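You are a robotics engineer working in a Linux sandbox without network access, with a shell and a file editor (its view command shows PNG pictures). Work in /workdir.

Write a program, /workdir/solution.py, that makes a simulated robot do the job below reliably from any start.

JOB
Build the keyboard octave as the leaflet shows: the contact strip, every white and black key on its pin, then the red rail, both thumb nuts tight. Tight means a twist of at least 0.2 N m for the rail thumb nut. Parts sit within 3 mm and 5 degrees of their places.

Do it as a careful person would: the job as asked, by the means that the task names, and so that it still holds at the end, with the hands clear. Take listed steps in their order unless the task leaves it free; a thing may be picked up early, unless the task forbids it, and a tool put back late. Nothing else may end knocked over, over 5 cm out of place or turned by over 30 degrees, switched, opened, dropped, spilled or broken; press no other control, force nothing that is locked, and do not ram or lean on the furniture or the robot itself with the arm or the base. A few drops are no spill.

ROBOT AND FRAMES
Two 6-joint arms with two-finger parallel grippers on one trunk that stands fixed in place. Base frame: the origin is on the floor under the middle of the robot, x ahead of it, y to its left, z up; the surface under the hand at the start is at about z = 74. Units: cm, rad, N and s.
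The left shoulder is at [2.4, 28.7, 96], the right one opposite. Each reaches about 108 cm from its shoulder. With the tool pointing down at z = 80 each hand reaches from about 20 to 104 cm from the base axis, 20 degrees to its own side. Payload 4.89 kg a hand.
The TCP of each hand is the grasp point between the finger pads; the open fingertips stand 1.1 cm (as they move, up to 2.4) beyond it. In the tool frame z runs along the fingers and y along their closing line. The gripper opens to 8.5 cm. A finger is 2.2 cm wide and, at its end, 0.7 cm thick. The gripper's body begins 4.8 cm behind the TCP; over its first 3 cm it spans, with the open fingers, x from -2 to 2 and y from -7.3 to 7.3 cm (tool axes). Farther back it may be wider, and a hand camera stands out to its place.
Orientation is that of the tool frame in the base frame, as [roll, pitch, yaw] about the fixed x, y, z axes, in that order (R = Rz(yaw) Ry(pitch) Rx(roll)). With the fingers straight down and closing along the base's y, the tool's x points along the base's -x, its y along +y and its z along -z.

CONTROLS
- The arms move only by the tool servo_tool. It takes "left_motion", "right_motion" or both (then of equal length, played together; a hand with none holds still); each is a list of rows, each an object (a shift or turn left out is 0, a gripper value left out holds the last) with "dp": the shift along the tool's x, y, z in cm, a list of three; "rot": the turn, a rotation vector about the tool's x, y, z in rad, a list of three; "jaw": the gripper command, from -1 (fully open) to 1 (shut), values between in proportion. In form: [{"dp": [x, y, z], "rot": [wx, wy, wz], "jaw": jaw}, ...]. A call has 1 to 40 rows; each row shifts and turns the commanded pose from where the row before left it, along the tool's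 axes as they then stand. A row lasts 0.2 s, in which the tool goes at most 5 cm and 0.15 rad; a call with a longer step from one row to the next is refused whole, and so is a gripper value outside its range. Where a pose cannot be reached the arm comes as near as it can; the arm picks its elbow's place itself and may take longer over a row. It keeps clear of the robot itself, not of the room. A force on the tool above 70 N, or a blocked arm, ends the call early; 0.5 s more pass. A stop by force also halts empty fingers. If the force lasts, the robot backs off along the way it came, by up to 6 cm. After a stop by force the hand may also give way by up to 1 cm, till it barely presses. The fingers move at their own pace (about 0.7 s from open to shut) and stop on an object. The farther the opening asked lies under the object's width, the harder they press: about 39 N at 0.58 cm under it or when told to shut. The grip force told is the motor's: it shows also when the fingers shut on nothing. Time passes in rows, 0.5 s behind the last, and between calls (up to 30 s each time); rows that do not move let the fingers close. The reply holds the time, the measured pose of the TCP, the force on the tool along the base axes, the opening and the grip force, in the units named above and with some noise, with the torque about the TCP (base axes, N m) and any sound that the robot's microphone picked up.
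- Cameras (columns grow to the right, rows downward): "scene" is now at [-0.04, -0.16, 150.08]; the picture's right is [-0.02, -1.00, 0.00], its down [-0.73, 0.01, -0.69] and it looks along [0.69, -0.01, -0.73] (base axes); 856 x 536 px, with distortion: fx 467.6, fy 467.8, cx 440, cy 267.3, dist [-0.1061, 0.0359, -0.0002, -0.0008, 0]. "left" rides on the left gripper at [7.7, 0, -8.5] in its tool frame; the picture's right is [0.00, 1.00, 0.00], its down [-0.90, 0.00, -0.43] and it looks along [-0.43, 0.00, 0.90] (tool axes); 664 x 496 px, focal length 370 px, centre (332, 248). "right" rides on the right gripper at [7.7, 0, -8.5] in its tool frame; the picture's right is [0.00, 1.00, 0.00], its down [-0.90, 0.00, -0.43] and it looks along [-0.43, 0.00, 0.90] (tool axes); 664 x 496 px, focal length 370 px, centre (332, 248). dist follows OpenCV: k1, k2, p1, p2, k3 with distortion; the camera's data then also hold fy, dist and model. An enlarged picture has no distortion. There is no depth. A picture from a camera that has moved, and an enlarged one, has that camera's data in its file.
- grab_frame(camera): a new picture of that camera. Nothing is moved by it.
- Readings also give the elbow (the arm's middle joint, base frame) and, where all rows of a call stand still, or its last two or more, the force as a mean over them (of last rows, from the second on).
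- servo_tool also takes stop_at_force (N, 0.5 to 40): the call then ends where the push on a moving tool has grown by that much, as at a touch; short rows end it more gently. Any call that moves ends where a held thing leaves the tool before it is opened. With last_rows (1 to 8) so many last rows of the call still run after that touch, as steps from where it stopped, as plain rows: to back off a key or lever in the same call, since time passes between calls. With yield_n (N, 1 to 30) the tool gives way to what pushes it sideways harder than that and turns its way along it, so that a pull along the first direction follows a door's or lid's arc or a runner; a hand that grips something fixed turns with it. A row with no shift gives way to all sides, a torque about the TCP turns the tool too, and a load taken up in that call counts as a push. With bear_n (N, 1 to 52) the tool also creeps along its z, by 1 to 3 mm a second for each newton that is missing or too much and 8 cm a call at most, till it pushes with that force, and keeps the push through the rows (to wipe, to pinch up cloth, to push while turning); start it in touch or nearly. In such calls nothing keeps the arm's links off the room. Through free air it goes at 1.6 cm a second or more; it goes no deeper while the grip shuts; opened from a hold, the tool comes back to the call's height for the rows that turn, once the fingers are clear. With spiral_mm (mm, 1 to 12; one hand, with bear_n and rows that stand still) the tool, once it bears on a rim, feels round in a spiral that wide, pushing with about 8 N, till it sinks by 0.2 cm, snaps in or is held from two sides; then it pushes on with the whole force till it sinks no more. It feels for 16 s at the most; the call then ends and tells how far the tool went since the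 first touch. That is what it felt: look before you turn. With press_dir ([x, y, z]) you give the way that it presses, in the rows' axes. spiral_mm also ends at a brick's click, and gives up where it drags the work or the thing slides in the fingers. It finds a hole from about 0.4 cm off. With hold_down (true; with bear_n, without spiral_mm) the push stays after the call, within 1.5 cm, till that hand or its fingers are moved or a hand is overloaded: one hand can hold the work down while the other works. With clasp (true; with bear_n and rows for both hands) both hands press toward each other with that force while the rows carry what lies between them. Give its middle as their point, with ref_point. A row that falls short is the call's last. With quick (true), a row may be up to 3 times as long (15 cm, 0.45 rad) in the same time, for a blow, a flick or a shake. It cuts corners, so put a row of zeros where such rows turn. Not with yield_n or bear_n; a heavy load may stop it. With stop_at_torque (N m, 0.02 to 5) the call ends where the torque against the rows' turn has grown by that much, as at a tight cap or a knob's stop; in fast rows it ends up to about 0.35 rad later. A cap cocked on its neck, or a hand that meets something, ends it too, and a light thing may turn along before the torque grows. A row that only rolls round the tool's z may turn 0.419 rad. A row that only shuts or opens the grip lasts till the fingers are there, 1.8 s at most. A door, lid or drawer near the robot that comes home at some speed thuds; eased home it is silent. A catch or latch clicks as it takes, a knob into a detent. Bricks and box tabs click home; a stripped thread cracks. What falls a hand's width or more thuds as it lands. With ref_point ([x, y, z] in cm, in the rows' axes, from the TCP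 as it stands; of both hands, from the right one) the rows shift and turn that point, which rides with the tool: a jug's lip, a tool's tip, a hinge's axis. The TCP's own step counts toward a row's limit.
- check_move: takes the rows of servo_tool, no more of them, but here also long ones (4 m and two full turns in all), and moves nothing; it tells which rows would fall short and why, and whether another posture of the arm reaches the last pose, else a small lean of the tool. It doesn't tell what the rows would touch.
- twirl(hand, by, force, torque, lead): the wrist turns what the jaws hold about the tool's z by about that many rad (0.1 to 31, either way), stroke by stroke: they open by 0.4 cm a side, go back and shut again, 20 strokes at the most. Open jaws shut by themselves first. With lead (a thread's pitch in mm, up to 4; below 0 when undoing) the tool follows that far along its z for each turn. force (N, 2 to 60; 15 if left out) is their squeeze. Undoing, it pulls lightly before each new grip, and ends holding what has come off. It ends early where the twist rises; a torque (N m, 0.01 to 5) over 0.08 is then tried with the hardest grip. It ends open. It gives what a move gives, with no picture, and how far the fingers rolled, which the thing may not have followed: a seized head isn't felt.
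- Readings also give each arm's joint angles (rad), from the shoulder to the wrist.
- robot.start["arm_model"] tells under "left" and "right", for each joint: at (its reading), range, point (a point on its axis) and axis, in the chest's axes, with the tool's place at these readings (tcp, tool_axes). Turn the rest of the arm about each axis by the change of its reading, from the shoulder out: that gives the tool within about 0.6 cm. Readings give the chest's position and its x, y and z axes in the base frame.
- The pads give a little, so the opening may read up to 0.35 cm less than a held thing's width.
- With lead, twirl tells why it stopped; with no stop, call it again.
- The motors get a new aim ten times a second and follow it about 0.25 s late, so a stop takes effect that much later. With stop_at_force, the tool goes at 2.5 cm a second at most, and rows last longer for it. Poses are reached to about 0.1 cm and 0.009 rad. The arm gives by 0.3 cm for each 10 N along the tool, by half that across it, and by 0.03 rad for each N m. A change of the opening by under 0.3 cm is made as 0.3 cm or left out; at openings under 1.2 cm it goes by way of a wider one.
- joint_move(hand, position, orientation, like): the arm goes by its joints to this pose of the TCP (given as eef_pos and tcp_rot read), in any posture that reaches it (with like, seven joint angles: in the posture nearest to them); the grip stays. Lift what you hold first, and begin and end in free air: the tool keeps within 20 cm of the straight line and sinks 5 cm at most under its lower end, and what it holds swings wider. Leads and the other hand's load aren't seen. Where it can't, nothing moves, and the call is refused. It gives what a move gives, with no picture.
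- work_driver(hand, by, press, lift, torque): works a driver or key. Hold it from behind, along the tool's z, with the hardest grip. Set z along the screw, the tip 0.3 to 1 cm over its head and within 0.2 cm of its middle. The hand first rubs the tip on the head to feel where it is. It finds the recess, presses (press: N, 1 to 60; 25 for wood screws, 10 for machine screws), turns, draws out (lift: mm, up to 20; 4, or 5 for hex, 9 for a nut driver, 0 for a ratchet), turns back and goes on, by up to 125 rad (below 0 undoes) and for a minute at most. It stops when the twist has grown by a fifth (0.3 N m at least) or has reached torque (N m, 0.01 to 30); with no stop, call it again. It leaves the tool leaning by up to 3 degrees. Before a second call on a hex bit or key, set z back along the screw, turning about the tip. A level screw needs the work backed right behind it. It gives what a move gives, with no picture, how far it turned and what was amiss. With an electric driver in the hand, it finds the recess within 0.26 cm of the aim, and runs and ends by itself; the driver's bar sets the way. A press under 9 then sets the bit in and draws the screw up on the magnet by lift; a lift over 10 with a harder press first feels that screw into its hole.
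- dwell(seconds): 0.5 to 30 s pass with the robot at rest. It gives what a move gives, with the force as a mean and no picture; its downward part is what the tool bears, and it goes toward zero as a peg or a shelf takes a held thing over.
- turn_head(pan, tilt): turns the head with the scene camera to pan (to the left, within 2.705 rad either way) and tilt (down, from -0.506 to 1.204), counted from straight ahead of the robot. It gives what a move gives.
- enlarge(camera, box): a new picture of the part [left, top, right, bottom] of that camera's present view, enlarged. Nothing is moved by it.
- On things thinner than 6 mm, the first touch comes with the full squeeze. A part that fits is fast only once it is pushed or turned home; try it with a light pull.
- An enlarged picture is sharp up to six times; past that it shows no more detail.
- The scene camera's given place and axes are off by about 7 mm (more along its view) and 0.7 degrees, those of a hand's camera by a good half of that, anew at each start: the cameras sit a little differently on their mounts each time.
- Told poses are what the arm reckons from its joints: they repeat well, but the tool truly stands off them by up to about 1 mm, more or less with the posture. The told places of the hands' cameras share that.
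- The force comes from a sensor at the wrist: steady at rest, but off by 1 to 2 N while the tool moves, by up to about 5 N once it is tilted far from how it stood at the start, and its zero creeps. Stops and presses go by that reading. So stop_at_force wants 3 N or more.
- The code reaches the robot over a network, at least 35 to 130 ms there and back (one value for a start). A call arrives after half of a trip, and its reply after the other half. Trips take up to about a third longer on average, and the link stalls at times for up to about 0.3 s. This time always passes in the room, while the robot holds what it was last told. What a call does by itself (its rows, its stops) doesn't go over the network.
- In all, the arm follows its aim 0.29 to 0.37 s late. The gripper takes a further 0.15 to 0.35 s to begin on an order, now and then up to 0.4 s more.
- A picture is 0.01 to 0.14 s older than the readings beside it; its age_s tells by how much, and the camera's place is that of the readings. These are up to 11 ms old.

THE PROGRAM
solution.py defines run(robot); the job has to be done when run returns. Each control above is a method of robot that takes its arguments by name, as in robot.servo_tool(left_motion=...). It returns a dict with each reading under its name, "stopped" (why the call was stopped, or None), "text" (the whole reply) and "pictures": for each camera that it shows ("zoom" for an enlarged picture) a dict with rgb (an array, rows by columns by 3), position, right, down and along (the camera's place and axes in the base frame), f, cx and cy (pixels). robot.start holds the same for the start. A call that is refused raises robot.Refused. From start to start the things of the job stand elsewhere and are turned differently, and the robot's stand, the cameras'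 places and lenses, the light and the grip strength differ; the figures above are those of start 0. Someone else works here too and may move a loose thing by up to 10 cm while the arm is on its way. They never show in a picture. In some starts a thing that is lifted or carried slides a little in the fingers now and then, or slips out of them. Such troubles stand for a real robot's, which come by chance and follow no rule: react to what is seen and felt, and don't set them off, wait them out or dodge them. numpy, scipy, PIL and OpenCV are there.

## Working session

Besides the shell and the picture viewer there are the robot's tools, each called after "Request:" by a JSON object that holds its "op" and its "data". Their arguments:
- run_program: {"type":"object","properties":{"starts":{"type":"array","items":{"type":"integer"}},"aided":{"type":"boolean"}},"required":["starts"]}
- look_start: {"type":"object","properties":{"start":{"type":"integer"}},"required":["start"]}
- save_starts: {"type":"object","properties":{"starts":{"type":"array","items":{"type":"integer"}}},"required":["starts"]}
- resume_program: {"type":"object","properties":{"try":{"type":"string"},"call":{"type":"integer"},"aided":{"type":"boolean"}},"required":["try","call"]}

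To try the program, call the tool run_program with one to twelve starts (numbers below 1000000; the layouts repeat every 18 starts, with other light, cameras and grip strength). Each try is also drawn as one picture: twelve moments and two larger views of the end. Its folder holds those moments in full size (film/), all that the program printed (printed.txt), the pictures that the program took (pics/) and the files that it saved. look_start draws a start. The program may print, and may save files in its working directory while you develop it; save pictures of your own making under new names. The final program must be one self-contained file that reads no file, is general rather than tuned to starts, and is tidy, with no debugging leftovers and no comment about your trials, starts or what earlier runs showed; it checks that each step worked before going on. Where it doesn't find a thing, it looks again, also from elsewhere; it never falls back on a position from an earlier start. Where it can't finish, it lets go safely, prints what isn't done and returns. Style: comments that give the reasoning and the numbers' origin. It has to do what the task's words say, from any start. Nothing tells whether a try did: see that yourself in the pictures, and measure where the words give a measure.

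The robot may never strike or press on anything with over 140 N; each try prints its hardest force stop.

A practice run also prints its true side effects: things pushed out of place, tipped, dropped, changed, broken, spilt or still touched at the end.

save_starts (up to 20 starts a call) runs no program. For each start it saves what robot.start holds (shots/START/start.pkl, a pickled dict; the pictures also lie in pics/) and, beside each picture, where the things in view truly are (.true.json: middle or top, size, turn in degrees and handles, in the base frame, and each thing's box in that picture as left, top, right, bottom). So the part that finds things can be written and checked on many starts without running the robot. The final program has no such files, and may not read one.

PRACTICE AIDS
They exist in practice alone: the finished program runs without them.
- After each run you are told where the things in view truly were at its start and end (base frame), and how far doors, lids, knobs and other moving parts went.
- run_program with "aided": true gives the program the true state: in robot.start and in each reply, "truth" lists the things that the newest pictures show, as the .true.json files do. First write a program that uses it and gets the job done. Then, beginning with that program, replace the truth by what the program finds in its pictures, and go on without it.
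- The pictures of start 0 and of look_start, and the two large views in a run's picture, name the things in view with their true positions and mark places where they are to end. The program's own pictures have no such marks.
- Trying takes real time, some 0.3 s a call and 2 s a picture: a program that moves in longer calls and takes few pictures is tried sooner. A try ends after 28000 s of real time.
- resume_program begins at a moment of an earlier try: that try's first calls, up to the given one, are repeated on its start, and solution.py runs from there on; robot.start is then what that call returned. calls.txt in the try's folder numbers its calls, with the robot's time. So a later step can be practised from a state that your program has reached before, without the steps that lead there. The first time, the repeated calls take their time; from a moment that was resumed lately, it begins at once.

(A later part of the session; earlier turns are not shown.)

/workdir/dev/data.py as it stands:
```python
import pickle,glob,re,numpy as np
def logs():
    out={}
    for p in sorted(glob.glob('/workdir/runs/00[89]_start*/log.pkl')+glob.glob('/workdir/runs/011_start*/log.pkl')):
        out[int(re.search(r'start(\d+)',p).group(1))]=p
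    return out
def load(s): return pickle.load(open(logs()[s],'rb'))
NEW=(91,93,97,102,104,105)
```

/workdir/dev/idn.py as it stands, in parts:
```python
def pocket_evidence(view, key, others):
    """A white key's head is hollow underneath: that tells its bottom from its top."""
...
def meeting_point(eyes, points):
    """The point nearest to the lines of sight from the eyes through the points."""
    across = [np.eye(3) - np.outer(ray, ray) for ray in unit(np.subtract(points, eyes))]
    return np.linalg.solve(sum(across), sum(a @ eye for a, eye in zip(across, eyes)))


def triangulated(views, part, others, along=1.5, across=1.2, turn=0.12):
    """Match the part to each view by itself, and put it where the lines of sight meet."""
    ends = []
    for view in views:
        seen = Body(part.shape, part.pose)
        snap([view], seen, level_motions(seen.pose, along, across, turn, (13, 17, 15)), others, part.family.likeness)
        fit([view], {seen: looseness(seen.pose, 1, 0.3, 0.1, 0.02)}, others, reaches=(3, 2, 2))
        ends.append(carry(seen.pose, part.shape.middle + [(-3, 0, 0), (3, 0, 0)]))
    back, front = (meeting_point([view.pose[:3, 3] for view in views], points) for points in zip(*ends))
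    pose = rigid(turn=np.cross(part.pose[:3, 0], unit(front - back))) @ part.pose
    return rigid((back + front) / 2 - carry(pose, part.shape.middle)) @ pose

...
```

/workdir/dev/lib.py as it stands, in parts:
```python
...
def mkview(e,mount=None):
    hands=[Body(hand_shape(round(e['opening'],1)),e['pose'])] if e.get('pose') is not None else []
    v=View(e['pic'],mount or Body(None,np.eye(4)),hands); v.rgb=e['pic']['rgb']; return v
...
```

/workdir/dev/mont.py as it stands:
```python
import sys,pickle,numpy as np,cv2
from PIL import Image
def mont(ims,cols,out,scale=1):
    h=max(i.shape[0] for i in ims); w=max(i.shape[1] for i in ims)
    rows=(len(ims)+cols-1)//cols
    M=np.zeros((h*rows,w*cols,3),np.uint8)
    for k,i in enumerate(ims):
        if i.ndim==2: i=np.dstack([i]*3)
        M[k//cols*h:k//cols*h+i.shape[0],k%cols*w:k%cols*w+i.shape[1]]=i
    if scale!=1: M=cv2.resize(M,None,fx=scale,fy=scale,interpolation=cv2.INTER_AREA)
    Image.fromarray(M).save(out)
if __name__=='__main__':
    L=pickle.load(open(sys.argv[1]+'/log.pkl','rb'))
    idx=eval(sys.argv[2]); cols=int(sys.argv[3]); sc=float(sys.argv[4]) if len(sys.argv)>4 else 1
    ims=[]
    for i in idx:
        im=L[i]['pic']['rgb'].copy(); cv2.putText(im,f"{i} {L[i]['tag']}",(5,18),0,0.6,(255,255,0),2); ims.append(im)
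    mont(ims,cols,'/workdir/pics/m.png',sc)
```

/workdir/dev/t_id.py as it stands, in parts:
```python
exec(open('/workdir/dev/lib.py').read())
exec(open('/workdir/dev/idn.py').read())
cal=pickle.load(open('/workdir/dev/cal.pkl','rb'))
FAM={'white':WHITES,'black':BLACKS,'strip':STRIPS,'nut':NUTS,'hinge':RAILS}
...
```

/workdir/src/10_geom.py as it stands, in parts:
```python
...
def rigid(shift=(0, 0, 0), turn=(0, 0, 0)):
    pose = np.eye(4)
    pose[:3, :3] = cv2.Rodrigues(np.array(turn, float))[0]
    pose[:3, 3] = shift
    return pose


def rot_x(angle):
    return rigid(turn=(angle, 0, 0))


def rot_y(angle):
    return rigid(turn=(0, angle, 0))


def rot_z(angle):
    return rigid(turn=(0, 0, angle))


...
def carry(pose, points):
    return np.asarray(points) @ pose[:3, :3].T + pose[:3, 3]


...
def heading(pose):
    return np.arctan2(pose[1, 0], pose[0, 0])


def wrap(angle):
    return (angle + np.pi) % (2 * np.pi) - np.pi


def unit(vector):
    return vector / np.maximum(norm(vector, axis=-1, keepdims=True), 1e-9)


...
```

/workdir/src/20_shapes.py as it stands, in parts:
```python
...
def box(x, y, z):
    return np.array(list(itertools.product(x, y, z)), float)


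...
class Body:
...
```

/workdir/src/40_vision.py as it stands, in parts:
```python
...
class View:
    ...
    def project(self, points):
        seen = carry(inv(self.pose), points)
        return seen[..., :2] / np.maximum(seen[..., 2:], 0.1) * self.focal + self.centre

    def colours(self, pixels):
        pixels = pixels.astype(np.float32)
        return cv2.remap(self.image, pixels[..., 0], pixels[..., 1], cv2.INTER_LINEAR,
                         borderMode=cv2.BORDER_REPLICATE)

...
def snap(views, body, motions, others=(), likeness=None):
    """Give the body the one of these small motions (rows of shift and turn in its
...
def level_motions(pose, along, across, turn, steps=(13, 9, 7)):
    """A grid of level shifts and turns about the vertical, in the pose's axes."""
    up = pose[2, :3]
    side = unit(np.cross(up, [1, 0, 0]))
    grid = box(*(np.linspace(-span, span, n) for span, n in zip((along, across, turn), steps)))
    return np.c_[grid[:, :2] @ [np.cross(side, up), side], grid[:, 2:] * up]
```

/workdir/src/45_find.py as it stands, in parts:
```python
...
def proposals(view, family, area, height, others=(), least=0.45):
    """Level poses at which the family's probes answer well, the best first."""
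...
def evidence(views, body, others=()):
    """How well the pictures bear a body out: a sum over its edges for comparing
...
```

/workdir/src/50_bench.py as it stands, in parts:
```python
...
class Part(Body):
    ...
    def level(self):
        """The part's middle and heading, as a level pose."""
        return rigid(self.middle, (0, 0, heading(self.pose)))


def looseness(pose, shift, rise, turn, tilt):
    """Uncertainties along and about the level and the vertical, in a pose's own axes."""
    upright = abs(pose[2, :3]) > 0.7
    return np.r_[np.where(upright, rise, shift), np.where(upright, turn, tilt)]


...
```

View /workdir/pics/m.png

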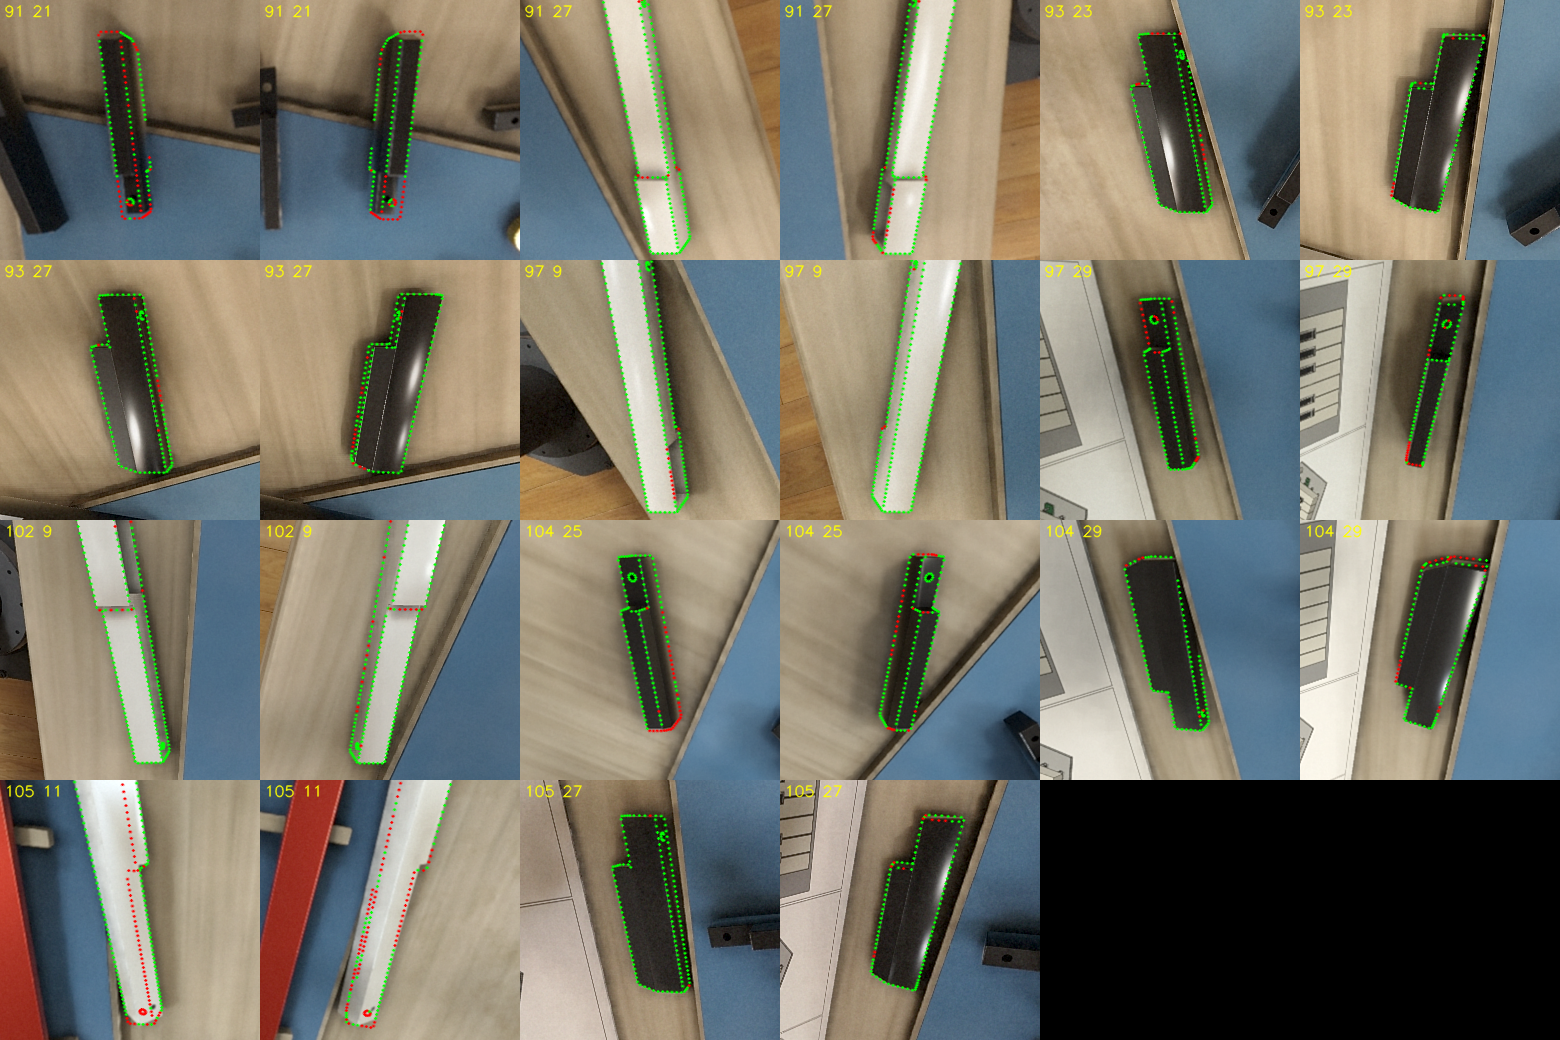

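```bash
cd /workdir; python - <<'E'
s=open('/workdir/dev/idn.py').read()
s=s[:s.index('def triangulated')]+'''
def triangulate(views, part, others, motions, likeness=None):
    """Match the part to each view by itself, and put it where the lines of sight meet."""
    ends = []
    for view in views:
        seen = Body(part.shape, part.pose)
        snap([view], seen, level_motions(seen.pose, *motions, (13, 15, 13)), others, likeness)
        fit([view], {seen: looseness(seen.pose, 1, 0.3, 0.1, 0.02)}, others, reaches=(3, 2, 2))
        ends.append(carry(seen.pose, part.shape.middle + [(-3, 0, 0), (3, 0, 0)]))
    back, front = (meeting_point([view.pose[:3, 3] for view in views], points) for points in zip(*ends))
    pose = rigid(turn=np.cross(part.pose[:3, 0], unit(front - back))) @ part.pose
    part.pose = rigid((back + front) / 2 - carry(pose, part.shape.middle)) @ pose

def axis_of(part):
    return rigid(part.middle, (0, 0, heading(part.pose))) @ rot_y(-np.arcsin(part.pose[2, 0]))

def identify(views, family, shapes, level, others, log=None):
    x,y,z=level[:3,3]
    L=[]
    for view in views:
        found=proposals(view,family,(x-10,x+10,y-10,y+10),z,least=0.3)
        if not found: return None
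        L.append(min(found,key=lambda p:norm(p[:3,3]-level[:3,3])))
    axis=rigid((L[0][:3,3]+L[1][:3,3])/2,(0,0,heading(L[0])+wrap(2*(heading(L[1])-heading(L[0])))/4))
    G=[]
    for rolls,motions,likeness in ((4,(2,1.5,.25),family.likeness),(12,(.9,.8,.06),None)):
      for shape in shapes:
        for yaw in (0,np.pi):
          for roll in np.arange(rolls)*2*np.pi/rolls:
            part=Part(shape,axis@rot_z(yaw)@rot_x(roll)@rigid(-shape.middle),family)
            triangulate(views,part,others,motions,likeness)
            fit(views,{part:[1,1,1,.15,.1,.1]},others)
            part.merit,part.backed=evidence(views,part,others)
            if family is WHITES: part.merit+=sum(pocket_evidence(v,part,others) for v in views)
            G.append(part)
      G.sort(key=lambda g:-g.merit)
      axis=axis_of(G[0])
    G[0].axis=axis
    return G
'''
open('/workdir/dev/idn.py','w').write(s)
E
(python dev/t_id.py "(91,93,97)" & python dev/t_id.py "(102,104,105)"; wait)
```

```text
91 21 loose t 13 | loose h102 r2 p14 m368 b0.76 [-0.09  0.05 -0.26] dy1 ax [-0.1  0.1 -0.3] | loose h103 r-179 p14 m219
91 27 twice t 90 | twice h-102 r90 p-3 m1093 b0.96 [ 0.13  0.07 -0.12] dy90 ax [ 0.1  0.1 -0.1] | left h-102 r90 p-3 m900
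93 23 loose t 90 | loose h-97 r-92 p1 m594 b0.98 [-0.    0.2  -0.03] dy169 ax [-0.   0.2 -0. ] | loose h83 r92 p-0 m466
93 27 loose t 90 | loose h-106 r-91 p0 m601 b0.94 [ 0.1   0.2  -0.07] dy163 ax [ 0.1  0.2 -0.1] | loose h-106 r-62 p-0 m474
97 9 left  t 90 | left h70 r-90 p-3 m1025 b0.97 [ 0.   -0.01 -0.18] dy-90 ax [ 0.  -0.  -0.2] | right h70 r90 p-3 m944
97 11 right t 0 | right h3 r1 p0 m656 b0.97 [ 0.03  0.11 -0.13] dy0 ax [ 0.   0.1 -0.1] | right h3 r48 p0 m622
97 29 loose t 0 | loose h-96 r4 p1 m416 b0.91 [ 0.26  0.15 -0.43] dy-0 ax [ 0.3  0.2 -0.4] | loose h-97 r-176 p1 m327
4.883890151977539
102 9 left  t 90 | left h-79 r89 p-0 m917 b0.89 [-0.02  0.03  0.01] dy-77 ax [-0.  0.  0.] | right h-79 r-91 p-0 m746
104 25 loose t 0 | loose h-152 r-2 p1 m427 b0.75 [-0.08  0.04  0.02] dy0 ax [-0.1  0.   0. ] | loose h-150 r-158 p-3 m230
104 29 loose t 90 | loose h82 r91 p-1 m463 b0.93 [-0.13 -0.05 -0.09] dy-166 ax [-0.1 -0.  -0.1] | loose h-98 r-90 p0 m329
105 11 left  t 30 | left h-83 r-31 p-4 m781 b0.99 [ 0.01 -0.18 -0.15] dy-2 ax [ 0.  -0.2 -0.1] | right h-83 r149 p-4 m580
105 27 loose t 90 | loose h-89 r-90 p-0 m600 b0.99 [-0.15  0.   -0.13] dy179 ax [-0.2  0.  -0.1] | loose h92 r90 p1 m450
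1.6829211711883545
```

```bash
cd /workdir; cat > dev/t_x.py <<'E'
exec(open('/workdir/dev/lib.py').read())
exec(open('/workdir/dev/idn.py').read())
cal=pickle.load(open('/workdir/dev/cal.pkl','rb'))
for s,i in ((91,27),(97,9),(102,9),(105,11),(91,9),(93,19),(104,9),(97,11)):
    L=load(s); e=L[i]; views=[mkview(L[j],Body(None,cal[s,e['hand']][0])) for j in (i,i+1)]
    t=min([t for t in e['truth'] if t['name']==e['t']['name']],key=lambda t:norm(np.subtract(t['centre'],e['t']['centre'])))
    key=identify(views,WHITES,WHITES.shapes,rigid([*t['centre'][:2],76]),[])[0]
    for v in views:
        for z,sg in ((0,-1),(1.8,1)):
            pocket, tail = (carry(key.pose, box(x, (-0.3, 0.3), [z])) for x in ((-6, -5, -4), (-2, -1, 0)))
            f=unit(v.pose[:3, 3] - pocket[0]) @ key.pose[:3, 2]*sg
            if f>0: print(s,i,'bottom' if z==0 else 'top',round(f,2),v.colours(v.project(np.array([pocket, tail]))).mean(2).round(2).tolist())
E
python dev/t_x.py | sed 's/\(\.[0-9][0-9]\)[0-9]*/\1/g'
```

```text
91 27 top 0.35 [[0.49, 0.56, 0.44, 0.54, 0.34, 0.50], [0.21, 0.41, 0.17, 0.31, 0.07, 0.23]]
91 27 bottom 0.34 [[-0.12, -0.37, -0.12, -0.30, -0.12, -0.28], [-0.10, 0.07, -0.05, 0.14, -0.12, 0.09]]
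97 9 bottom 0.35 [[-0.25, -0.02, -0.20, -0.07, -0.25, -0.09], [0.0, -0.03, -0.05, -0.18, -0.00, -0.10]]
97 9 top 0.34 [[0.67, 0.60, 0.62, 0.5, 0.52, 0.38], [0.47, 0.33, 0.47, 0.36, 0.44, 0.41]]
102 9 bottom 0.35 [[0.09, -0.15, 0.05, -0.11, 0.10, -0.15], [0.07, 0.31, 0.07, 0.20, 0.02, 0.14]]
102 9 top 0.39 [[0.31, 0.40, 0.31, 0.37, 0.28, 0.37], [0.23, 0.34, 0.20, 0.28, 0.18, 0.28]]
105 11 top 0.91 [[1.04, 1.05, 0.92, 0.89, 0.87, 0.80], [0.87, 0.82, 0.86, 0.82, 0.85, 0.81]]
105 11 top 0.53 [[0.93, 0.93, 0.87, 0.86, 0.87, 0.82], [0.87, 0.87, 0.88, 0.86, 0.86, 0.82]]
91 9 top 0.89 [[0.77, 0.77, 0.79, 0.79, 0.77, 0.80], [0.74, 0.81, 0.76, 0.81, 0.77, 0.81]]
91 9 top 0.91 [[0.87, 0.88, 0.87, 0.88, 0.86, 0.89], [0.81, 0.87, 0.82, 0.87, 0.83, 0.87]]
93 19 top 0.89 [[0.68, 0.68, 0.68, 0.68, 0.67, 0.68], [0.64, 0.68, 0.67, 0.68, 0.64, 0.68]]
93 19 top 0.91 [[0.69, 0.69, 0.68, 0.68, 0.67, 0.68], [0.63, 0.69, 0.66, 0.68, 0.66, 0.68]]
104 9 top 0.83 [[0.80, 0.80, 0.79, 0.80, 0.81, 0.80], [0.81, 0.81, 0.81, 0.80, 0.81, 0.81]]
104 9 top 0.86 [[0.80, 0.80, 0.79, 0.80, 0.81, 0.81], [0.81, 0.87, 0.81, 0.87, 0.81, 0.86]]
97 11 top 0.89 [[0.73, 0.75, 0.74, 0.75, 0.75, 0.77], [0.69, 0.76, 0.70, 0.75, 0.72, 0.75]]
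97 11 top 0.92 [[0.72, 0.70, 0.73, 0.73, 0.70, 0.75], [0.64, 0.74, 0.68, 0.69, 0.68, 0.73]]
```

```bash
cd /workdir; cat dev/base0.py | head -50; cat dev/ex2.py dev/ex3.py dev/ex4.py; ls runs; cat runs/010*/printed.txt | cut -c1-260 | head -50
```

```text
import numpy as np, pickle
from scipy.spatial.transform import Rotation as Rot
DOWN=np.diag([-1.,1.,-1.])
def Rz(a): return Rot.from_euler('z',a).as_matrix()
def Ry(a): return Rot.from_euler('y',a).as_matrix()
def Rx(a): return Rot.from_euler('x',a).as_matrix()
CAM_P=np.array([7.7,0,-8.5])
class Bot:
    def __init__(s,robot):
        s.r=robot; s.last=dict(robot.start); s.log=[]
    def upd(s,r):
        s.last.update({k:v for k,v in r.items() if k!='pictures'}); return r
    def pose(s,h):
        return np.array(s.last[h+'_eef_pos'],float), Rot.from_euler('xyz',s.last[h+'_tcp_rot']).as_matrix()
    def rows(s,h,way,step=4.0,turn=0.12,jaw=None):
        p,R=s.pose(h); rows=[]
        for q,Q in way:
            q=np.array(q,float)
            if Q is None: Q=R
            w=Rot.from_matrix(R.T@Q).as_rotvec()
            n=max(1,int(np.ceil(max(np.linalg.norm(q-p)/step,np.linalg.norm(w)/turn))))
            d=(q-p)/n; dR=Rot.from_rotvec(w/n).as_matrix()
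            for i in range(n):
                row={'dp':(R.T@d).tolist(),'rot':(w/n).tolist()}
                if jaw is not None: row['jaw']=jaw
                rows.append(row); R=R@dR
            p=q
        return rows
    def go(s,h,*way,step=4.0,turn=0.12,jaw=None,**kw):
        rows=s.rows(h,way,step,turn,jaw)
        for i in range(0,len(rows),40):
            r=s.upd(s.r.servo_tool(**{h+'_motion':rows[i:i+40]},**kw))
            if r['stopped']: print('stopped',r['stopped']); break
        return r
    def jaw(s,h,w):
        return s.upd(s.r.servo_tool(**{h+'_motion':[{'jaw':float(np.clip(1-2*w/8.5,-1,1))}]}))
    def snap(s,h,tag,box=None):
        r=s.r.grab_frame(camera=h) if box is None else s.r.enlarge(camera=h,box=box)
        p=r['pictures'][h if box is None else 'zoom']
        s.log.append(dict(tag=tag,hand=h,box=box,pic=p,pose=s.pose(h) if h!='scene' else None,truth=r.get('truth')))
        return p
    def save(s):
        pickle.dump(s.log,open('log.pkl','wb'))
def look_pose(target,dist,yaw=0.,tilt=0.):
    """tool pose whose camera looks at target from dist; tilt 0 = straight down, >0 looks forward"""
    R=Rz(yaw)@Ry(np.radians(25.5)-tilt)@DOWN
    along=R@np.array([-0.4305,0,0.9026])
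    c=np.array(target,float)-dist*along
    return c-R@CAM_P,R
def zoom_at(b,h,tag,P,half):
    p,R=b.pose(h)
    c=p+R@CAM_P
    ax=np.array([[0,1,0],[-0.9026,0,-0.4305],[-0.4305,0,0.9026]])@R.T
    v=ax@(np.array(P)-c); u=332+369.6*v[0]/v[2]; w=248+369.6*v[1]/v[2]
    hw=half*369.6/v[2]; hh=hw*496/664
    box=[max(0,u-hw),max(0,w-hh),min(664,u+hw),min(496,w+hh)]
    return b.snap(h,tag,[int(x) for x in box])
def run(robot):
    b=Bot(robot)
    # strip and rail
    b.go('left',look_pose([86,29.5,77],24,0,0.45)); robot.dwell(seconds=0.5)
    b.snap('left','strip'); zoom_at(b,'left','stripL',[87,35,77],6); zoom_at(b,'left','stripR',[87,24,77],6)
    b.go('left',look_pose([72,32,77],24,0,0.2)); robot.dwell(seconds=0.5)
    b.snap('left','keys'); zoom_at(b,'left','keysz',[72,32,77],11)
    # black keys, nuts
    b.go('right',look_pose([86.9,-27.6,77],20,0,0.6)); robot.dwell(seconds=0.5)
    b.snap('right','black'); zoom_at(b,'right','blackz',[86.9,-27.6,76.5],6)
    b.go('right',look_pose([90.3,-38.6,75],22,0,0.5)); robot.dwell(seconds=0.5)
    b.snap('right','blackside'); zoom_at(b,'right','blacksidez',[90.3,-38.6,75],6)
    b.go('right',look_pose([76,-30.5,76],18,0,0.6)); robot.dwell(seconds=0.5)
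    zoom_at(b,'right','nut',[76,-30.5,76],3)
    # touch the mat with shut fingers
    for w in (0,1.5,3,5):
        b.go('right',([72,-18.5,80],DOWN),jaw=1-2*w/8.5) if w<4 else b.go('right',([72,-5,81],DOWN),([70,12-25,84],DOWN),([80,-20,84],DOWN),([80,-20,80],DOWN),jaw=1-2*w/8.5)
        r=b.upd(robot.dwell(seconds=0.8))
        p,R=b.pose('right')
        b.snap('right',f'fing{w}')
        r=b.go('right',(p-[0,0,4],DOWN),step=0.15,stop_at_force=3)
        print(w,r['right_grip_width'],r['right_eef_pos'],r['right_force'])
        r=b.upd(robot.dwell(seconds=0.5))
        print(w,r['right_grip_width'],r['right_eef_pos'],r['right_force'])
        b.go('right',(p+[0,0,2],DOWN))
    # pick a white key and show it
    R=Rz(np.radians(-2))@DOWN
    b.go('left',([71.5,32,84],R),jaw=1-2*3/8.5); robot.dwell(seconds=0.5)
    b.go('left',([71.5,32,78.0],R),step=1)
    r=b.jaw('left',0); print(r['text'])
    b.snap('left','held')
    b.go('left',([71.5,32,92],R))
    b.snap('left','held')
    b.go('left',([60,8,105],Rx(-1.57)@DOWN))
    b.go('right',([62,-22,95],DOWN))
    b.go('right',([60,-12,100],Rx(1.2)@Rz(-1.57*0)@DOWN),jaw=-1);robot.dwell(seconds=0.5)
    b.snap('right','under'); zoom_at(b,'right','underz',[60,6,105],9)
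    b.snap('scene','sc',[340,130,520,240])
    b.save()
import time
def run(robot):
    b=Bot(robot); t0=time.time()
    def show(tag,h,aim=None):
        p,R=b.pose(h); l=b.last
        print(tag,'t',l['clock'],'real',round(time.time()-t0),p if aim is None else (p-aim).round(2),Rot.from_matrix(R).as_euler('xyz').round(3),'F',l[h+'_force'],'T',l[h+'_ft_torque'],'w',l[h+'_grip_width'],l[h+'_finger_force'])
    # finger profile
    b.go('left',([55,8,100],Rz(1.571)@DOWN),jaw=1-2*1.5/8.5)
    b.go('right',look_pose([55,8,100],26,1.571,1.5),jaw=-1); b.upd(robot.dwell(seconds=.5))
    b.snap('right','prof'); zoom_at(b,'right','profz',[55,8,100],4)
    b.go('right',([60,-30,100],DOWN))
    # rail
    R=Rz(1.571)@DOWN
    b.go('left',([91,30.67,84],R),jaw=1-2*3.6/8.5); b.upd(robot.dwell(seconds=.5))
    b.go('left',([91,30.67,78.5],R),step=1); b.jaw('left',0); show('rail','left')
    b.go('left',([91,30.67,86],R),([87.45,5.17,86],R),([87.45,5.17,83.7],R)); b.upd(robot.dwell(seconds=.5))
    b.go('left',([87.45,5.17,83.7],R)); show('above','left')
    b.snap('left','railheld')
    b.go('left',([87.45,5.17,80.3],R),step=.3,stop_at_force=8); show('down','left')
    b.jaw('left',3.2); b.go('left',([86,5.17,90],R)); r=b.upd(robot.grab_frame(camera='scene'))
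    print([t for t in r['truth'] if 'rail' in t['name']])
    b.go('left',([60,35,100],DOWN))
    # nut
    b.go('right',([76,-30.5,84],DOWN),jaw=1-2*4/8.5); b.upd(robot.dwell(seconds=.5))
    b.go('right',([76,-30.5,77.7],DOWN),step=1); b.jaw('right',0); show('nut','right')
    b.go('right',([76,-30.5,87],DOWN),([87.45,-6,87],DOWN),([87.45,-6,84],DOWN)); b.upd(robot.dwell(seconds=.5))
    b.go('right',([87.45,-6,84],DOWN)); show('above','right')
    b.snap('right','nutheld')
    r=b.go('right',([87.45,-6,81.5],DOWN),step=.2,stop_at_force=5); show('down','right'); print(r['text'].split('\n')[-3:])
    b.snap('scene','nuton',[460,170,520,210])
    r=b.upd(robot.twirl(hand='right',by=3.14,lead=1.0)); print(r['text']); show('tw','right')
    r=b.upd(robot.grab_frame(camera='scene')); print([t for t in r['truth'] if 'nut' in t['name']])
    r=b.upd(robot.twirl(hand='right',by=12.56,lead=1.0,torque=.3)); print(r['stopped'],r['text'][:300]); show('tw','right')
    r=b.upd(robot.grab_frame(camera='scene')); print([t for t in r['truth'] if 'nut' in t['name']])
    b.snap('scene','nuton',[460,170,520,210])
    b.save()
def run(robot):
    robot.start.setdefault('arm_model',ARM_MODEL)
    a=Arm(robot,'right'); P=np.array([87.45,-6.0]); z=a.pose[2,3]
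    def show(tag,look=False):
        r=a.reply; s=''
        if look:
            T=robot.grab_frame(camera='right')['truth']; s=[(t['name'][:9],t['centre'],t['yaw']) for t in T if ('nut' in t['name'] and t['centre'][0]>80) or 'chassis' in t['name']]
        print(tag,r['clock'],a.pose[:3,3].round(2),round(a.posture(a.pose)[1],3),'F',r['right_force'],'T',r['right_ft_torque'],'w',a.opening,r['right_finger_force'],r['stopped'],[l for l in r['text'].split('\n') if 'sound' in l or 'heard' in l],s)
    def at(roll,z):
        T=rigid((*P,z))@DOWN; return T@rot_z(roll-a.posture(T)[1])
    show('start',True)
    a.play(a.path(a.pose,at(2.6,z-.05),1,.3),rest=1); show('first',True); z=a.pose[2,3]
    for k in range(12):
        a.set_jaws(3.5); a.move(at(-2.6,z),turn=.4,rest=0); a.set_jaws(2.42); show('grip')
        st=a.play(a.path(a.pose,at(2.6,z-.083),1,.3),rest=1,stop_at_torque=.1); z-=.083; show('stroke',True)
        if st: break
    a.set_jaws(3.5); a.move(at(-2.0,a.pose[2,3]),turn=.4,rest=0); a.set_jaws(0); show('grip')
    for k in range(16):
        a.play([a.pose@rot_z(.03 if k<10 else .08)],rest=2); show('inch',k%5==4)
    a.set_jaws(3.5); show('end',True)
002_start1
003_start2
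004_start2
005_start2
006_start2
007_start2
008_start19
008_start23
008_start32
009_start36
009_start40
009_start44
009_start47
009_start51
009_start56
009_start60
009_start66
009_start75
009_start79
010_start2
011_start102
011_start104
011_start105
011_start91
011_start93
011_start97
start 48.1 [87.47 -5.99 82.59] 0.27 F [0.4, -0.1, -0.1] T [0.01, 0.05, 0.02] w 2.58 36.5 None [] [('rail thum', [87.5, -6.0, 80.7], -90.0)]
first 50.7 [87.41 -6.06 82.56] 2.6 F [-1.4, -4.0, -0.5] T [0.08, -0.08, 0.03] w 2.58 37.1 None [] [('rail thum', [87.5, -6.0, 80.7], 136.0)]
grip 56.5 [87.45 -6.   82.51] -2.602 F [0.5, -1.3, -0.7] T [-0.03, 0.13, 0.0] w 2.48 1.9 None [] 
stroke 61.8 [87.43 -6.03 82.45] 2.599 F [0.4, 0.0, -0.6] T [-0.03, 0.04, -0.01] w 2.45 2.0 None [] [('rail thum', [87.5, -6.0, 80.6], -153.0)]
grip 68.5 [87.48 -6.02 82.51] -2.596 F [0.2, -0.5, -0.7] T [0.06, 0.02, -0.01] w 2.58 17.8 None [] 
stroke 73.0 [87.46 -5.98 82.42] 2.604 F [1.1, -0.2, 2.4] T [0.0, 0.05, 0.03] w 2.58 17.5 None [] [('rail thum', [87.5, -6.0, 80.5], -90.0)]
grip 78.9 [87.43 -6.02 82.43] -2.595 F [-0.3, -2.8, -0.5] T [0.07, 0.04, -0.02] w 2.48 1.9 None [] 
stroke 83.8 [87.43 -6.01 82.3 ] 2.597 F [0.5, -0.2, 1.1] T [0.01, 0.09, 0.0] w 2.52 2.9 None [] [('rail thum', [87.5, -6.0, 80.4], -13.0)]
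grip 89.9 [87.44 -6.02 82.24] -2.601 F [0.3, -0.7, -0.7] T [0.07, 0.04, -0.01] w 2.58 18.1 None [] 
stroke 95.6 [87.44 -6.   82.19] 2.603 F [0.0, 0.2, -1.9] T [-0.01, 0.01, -0.03] w 2.58 17.9 None [] [('rail thum', [87.5, -6.0, 80.3], 50.0)]
grip 102.4 [87.44 -6.01 82.26] -2.598 F [0.0, -1.0, -1.1] T [0.01, 0.04, -0.01] w 2.45 0.1 None [] 
stroke 107.7 [87.43 -6.   82.11] 2.599 F [0.2, -0.2, -0.4] T [0.06, 0.0, -0.02] w 2.48 1.9 None [] [('rail thum', [87.5, -6.0, 80.3], 120.0)]
grip 113.8 [87.44 -6.02 82.09] -2.603 F [0.5, -0.3, -0.9] T [0.01, 0.07, 0.01] w 2.58 18.2 None [] 
stroke 118.8 [87.43 -6.02 82.02] 2.606 F [0.1, 0.0, -0.7] T [0.01, 0.03, 0.01] w 2.58 17.7 None [] [('rail thum', [87.5, -6.0, 80.2], -178.0)]
grip 124.9 [87.47 -6.01 82.04] -2.599 F [0.5, -1.5, -0.1] T [0.12, 0.1, -0.02] w 2.48 1.3 None [] 
stroke 130.4 [87.42 -6.02 82.05] 2.495 F [0.0, -0.4, -1.0] T [0.02, 0.03, -0.1] w 2.55 17.4 stopped in row 19 (right hand): the torque grew by the amount asked; the commanded pose is now the measured one [] [('rail thum', [87.5, -6.0, 80.1], -89.0)]
grip 136.1 [87.43 -6.   82.08] -2.005 F [0.9, -0.2, -0.7] T [-0.2, 0.23, -0.03] w 2.55 36.8 None [] 
inch 137.4 [87.42 -6.   82.08] -1.98 F [1.5, 0.1, -0.9] T [-0.08, 0.22, 0.1] w 2.55 36.8 None [] 
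inch 138.7 [87.42 -6.   82.08] -1.948 F [-0.1, -0.7, 0.1] T [0.1, 0.14, 0.06] w 2.55 36.8 None [] 
inch 139.9 [87.42 -6.   82.08] -1.922 F [0.7, -0.3, -0.5] T [-0.06, 0.21, 0.04] w 2.55 36.7 None [] 
inch 141.2 [87.42 -6.   82.08] -1.892 F [-0.5, -0.1, 0.0] T [-0.05, 0.12, 0.06] w 2.52 36.2 None [] 
inch 142.5 [87.42 -6.   82.08] -1.857 F [-0.3, -0.3, -0.2] T [0.09, 0.0, -0.01] w 2.52 37.2 None [] [('rail thum', [87.5, -6.0, 80.1], -89.0)]
inch 143.8 [87.42 -6.   82.08] -1.829 F [1.0, 0.6, -0.6] T [-0.17, 0.16, -0.05] w 2.48 36.7 None [] 
inch 145.1 [87.43 -6.   82.08] -1.796 F [-0.3, -0.5, -0.3] T [0.13, -0.09, -0.09] w 2.48 37.3 None [] 
inch 146.4 [87.43 -6.   82.08] -1.766 F [0.9, 0.0, -0.8] T [-0.01, 0.04, -0.09] w 2.45 36.9 None [] 
inch 147.7 [87.42 -5.99 82.08] -1.743 F [0.3, 0.3, -1.0] T [0.01, 0.02, 0.09] w 2.41 37.3 None [] 
inch 148.9 [87.42 -5.98 82.08] -1.708 F [0.0, -0.1, -0.2] T [-0.02, 0.13, 0.13] w 2.41 36.6 None [] [('rail thum', [87.5, -6.0, 80.1], -90.0)]
inch 150.3 [87.42 -5.98 82.08] -1.628 F [-0.2, -0.1, -1.0] T [-0.01, 0.15, 0.16] w 2.41 36.7 None [] 
inch 151.6 [87.42 -5.98 82.08] -1.551 F [-0.1, -0.2, 0.6] T [-0.03, 0.1, 0.29] w 2.41 36.4 None [] 
inch 152.9 [87.42 -5.97 82.08] -1.476 F [0.6, 0.5, -0.5] T [0.07, 0.15, 0.31] w 2.41 37.2 None [] 
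inch 154.1 [87.43 -5.96 82.08] -1.396 F [-0.8, -0.5, 0.5] T [0.03, -0.08, 0.38] w 2.45 36.4 None [] 
inch 155.4 [87.43 -5.99 82.07] -1.319 F [1.9, 2.5, -1.5] T [0.16, 0.05, 0.4] w 2.45 37.1 None [] [('rail thum', [87.5, -6.0, 80.1], -109.0)]
inch 156.8 [87.43 -6.02 82.07] -1.238 F [-1.2, -1.2, -0.6] T [-0.06, 0.1, 0.42] w 2.48 37.0 None [] 
end 158.1 [87.43 -6.02 82.08] -1.228 F [0.5, -0.2, -1.7] T [0.03, 0.07, -0.01] w 3.47 0.0 None [] [('rail thum', [87.5, -6.0, 80.1], -109.0)]
```

```bash
cd /workdir; python - <<'E'
exec(open('/workdir/dev/lib.py').read())
import pickle
S=pickle.load(open(sorted(glob.glob('shots/*/start.pkl'))[0],'rb'))
print({k:(v if k not in('pictures','arm_model','text','truth') else '...') for k,v in S.items()})
print(S['text'][-600:])
print({k:{a:(b if a!='rgb' else b.shape) for a,b in v.items()} for k,v in S['pictures'].items()}['scene'])
L=load(91)
print([(t['name'],t['centre']) for t in L[0]['truth']])
e=L[0]; ims=[e['pic']['rgb'],L[1]['pic']['rgb']]; print([i.shape for i in ims])
mont(ims,2,'pics/m.png')
E
```

```text
{'stopped': None, 'text': '...', 'clock': 0.0, 'left_eef_pos': [61.38, 13.06, 101.5], 'left_tcp_rot': [-3.142, 0.0, 3.14], 'left_force': [0.0, 0.0, 0.0], 'left_ft_torque': [0.0, 0.0, 0.0], 'left_grip_width': 8.51, 'left_finger_force': 0.1, 'left_joint angles': [0.265, 0.318, 0.0, 1.529, 1.847, 1.571, 0.265], 'left_elbow': [18.7, 37.78, 136.39], 'right_eef_pos': [63.06, -37.13, 105.83], 'right_tcp_rot': [-3.136, 0.0, 3.138], 'right_force': [0.0, 0.0, 0.0], 'right_ft_torque': [0.0, 0.0, 0.0], 'right_grip_width': 8.51, 'right_finger_force': 0.2, 'right_joint angles': [-0.148, 0.173, 0.0, 1.6, 1.773, 1.574, -0.145], 'right_elbow': [13.29, -42.41, 137.9], 'chest position': [0.0, 0.02, 96.0], 'chest axes': [[1.0, -0.0004, 0.0], [0.0004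, 1.0, 0.0], [0.0, 0.0, 1.0]], 'head pan, tilt': [-0.019, 0.813], 'pictures': '...', 'arm_model': '...'}
ft_ft_torque: [0.0, 0.0, 0.0]
left_grip_width: 8.51
left_finger_force: 0.1
left_joint angles: [0.265, 0.318, 0.0, 1.529, 1.847, 1.571, 0.265]
left_elbow: [18.7, 37.78, 136.39]
right_eef_pos: [63.06, -37.13, 105.83]
right_tcp_rot: [-3.136, 0.0, 3.138]
right_force: [0.0, 0.0, 0.0]
right_ft_torque: [0.0, 0.0, 0.0]
right_grip_width: 8.51
right_finger_force: 0.2
right_joint angles: [-0.148, 0.173, 0.0, 1.6, 1.773, 1.574, -0.145]
right_elbow: [13.29, -42.41, 137.9]
chest position: [0.0, 0.02, 96.0]
chest axes: [[1.0, -0.0004, 0.0], [0.0004, 1.0, 0.0], [0.0, 0.0, 1.0]]
head pan, tilt: [-0.019, 0.813]
{'position': array([ -0.04,  -0.16, 150.08]), 'right': array([-0.019, -1.   ,  0.   ]), 'down': array([-0.727,  0.014, -0.687]), 'along': array([ 0.687, -0.013, -0.727]), 'f': 467.6, 'cx': 440.0, 'cy': 267.3, 'fy': 467.8, 'dist': array([-0.106,  0.036, -0.   , -0.001,  0.   ]), 'model': 'radial', 'age_s': 0.108, 'rgb': (536, 856, 3)}
[('contact strip', [85.0, 39.5, 76.6]), ('red hinge rail', [91.0, 39.5, 76.5]), ('right notched white key', [72.0, 47.5, 76.0]), ('twice notched white key', [72.0, -8.5, 76.0]), ('left notched white key', [72.0, 31.0, 76.0]), ('right notched white key', [72.0, -14.0, 76.0]), ('twice notched white key', [72.0, 42.0, 76.0]), ('twice notched white key', [57.8, 5.1, 75.0]), ('left notched white key', [72.0, 36.5, 76.0]), ('loose black key', [75.4, -1.7, 76.5]), ('loose black key', [91.5, -4.0, 76.5]), ('loose black key', [87.5, -25.1, 76.6]), ('loose black key', [94.0, -22.1, 76.5]), ('loose black key', [76.8, -28.2, 75.4]), ('rail thumb nut', [69.0, -20.5, 75.7]), ('rail thumb nut', [76.0, -20.5, 75.7])]
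[(536, 856, 3), (537, 856, 3)]
```

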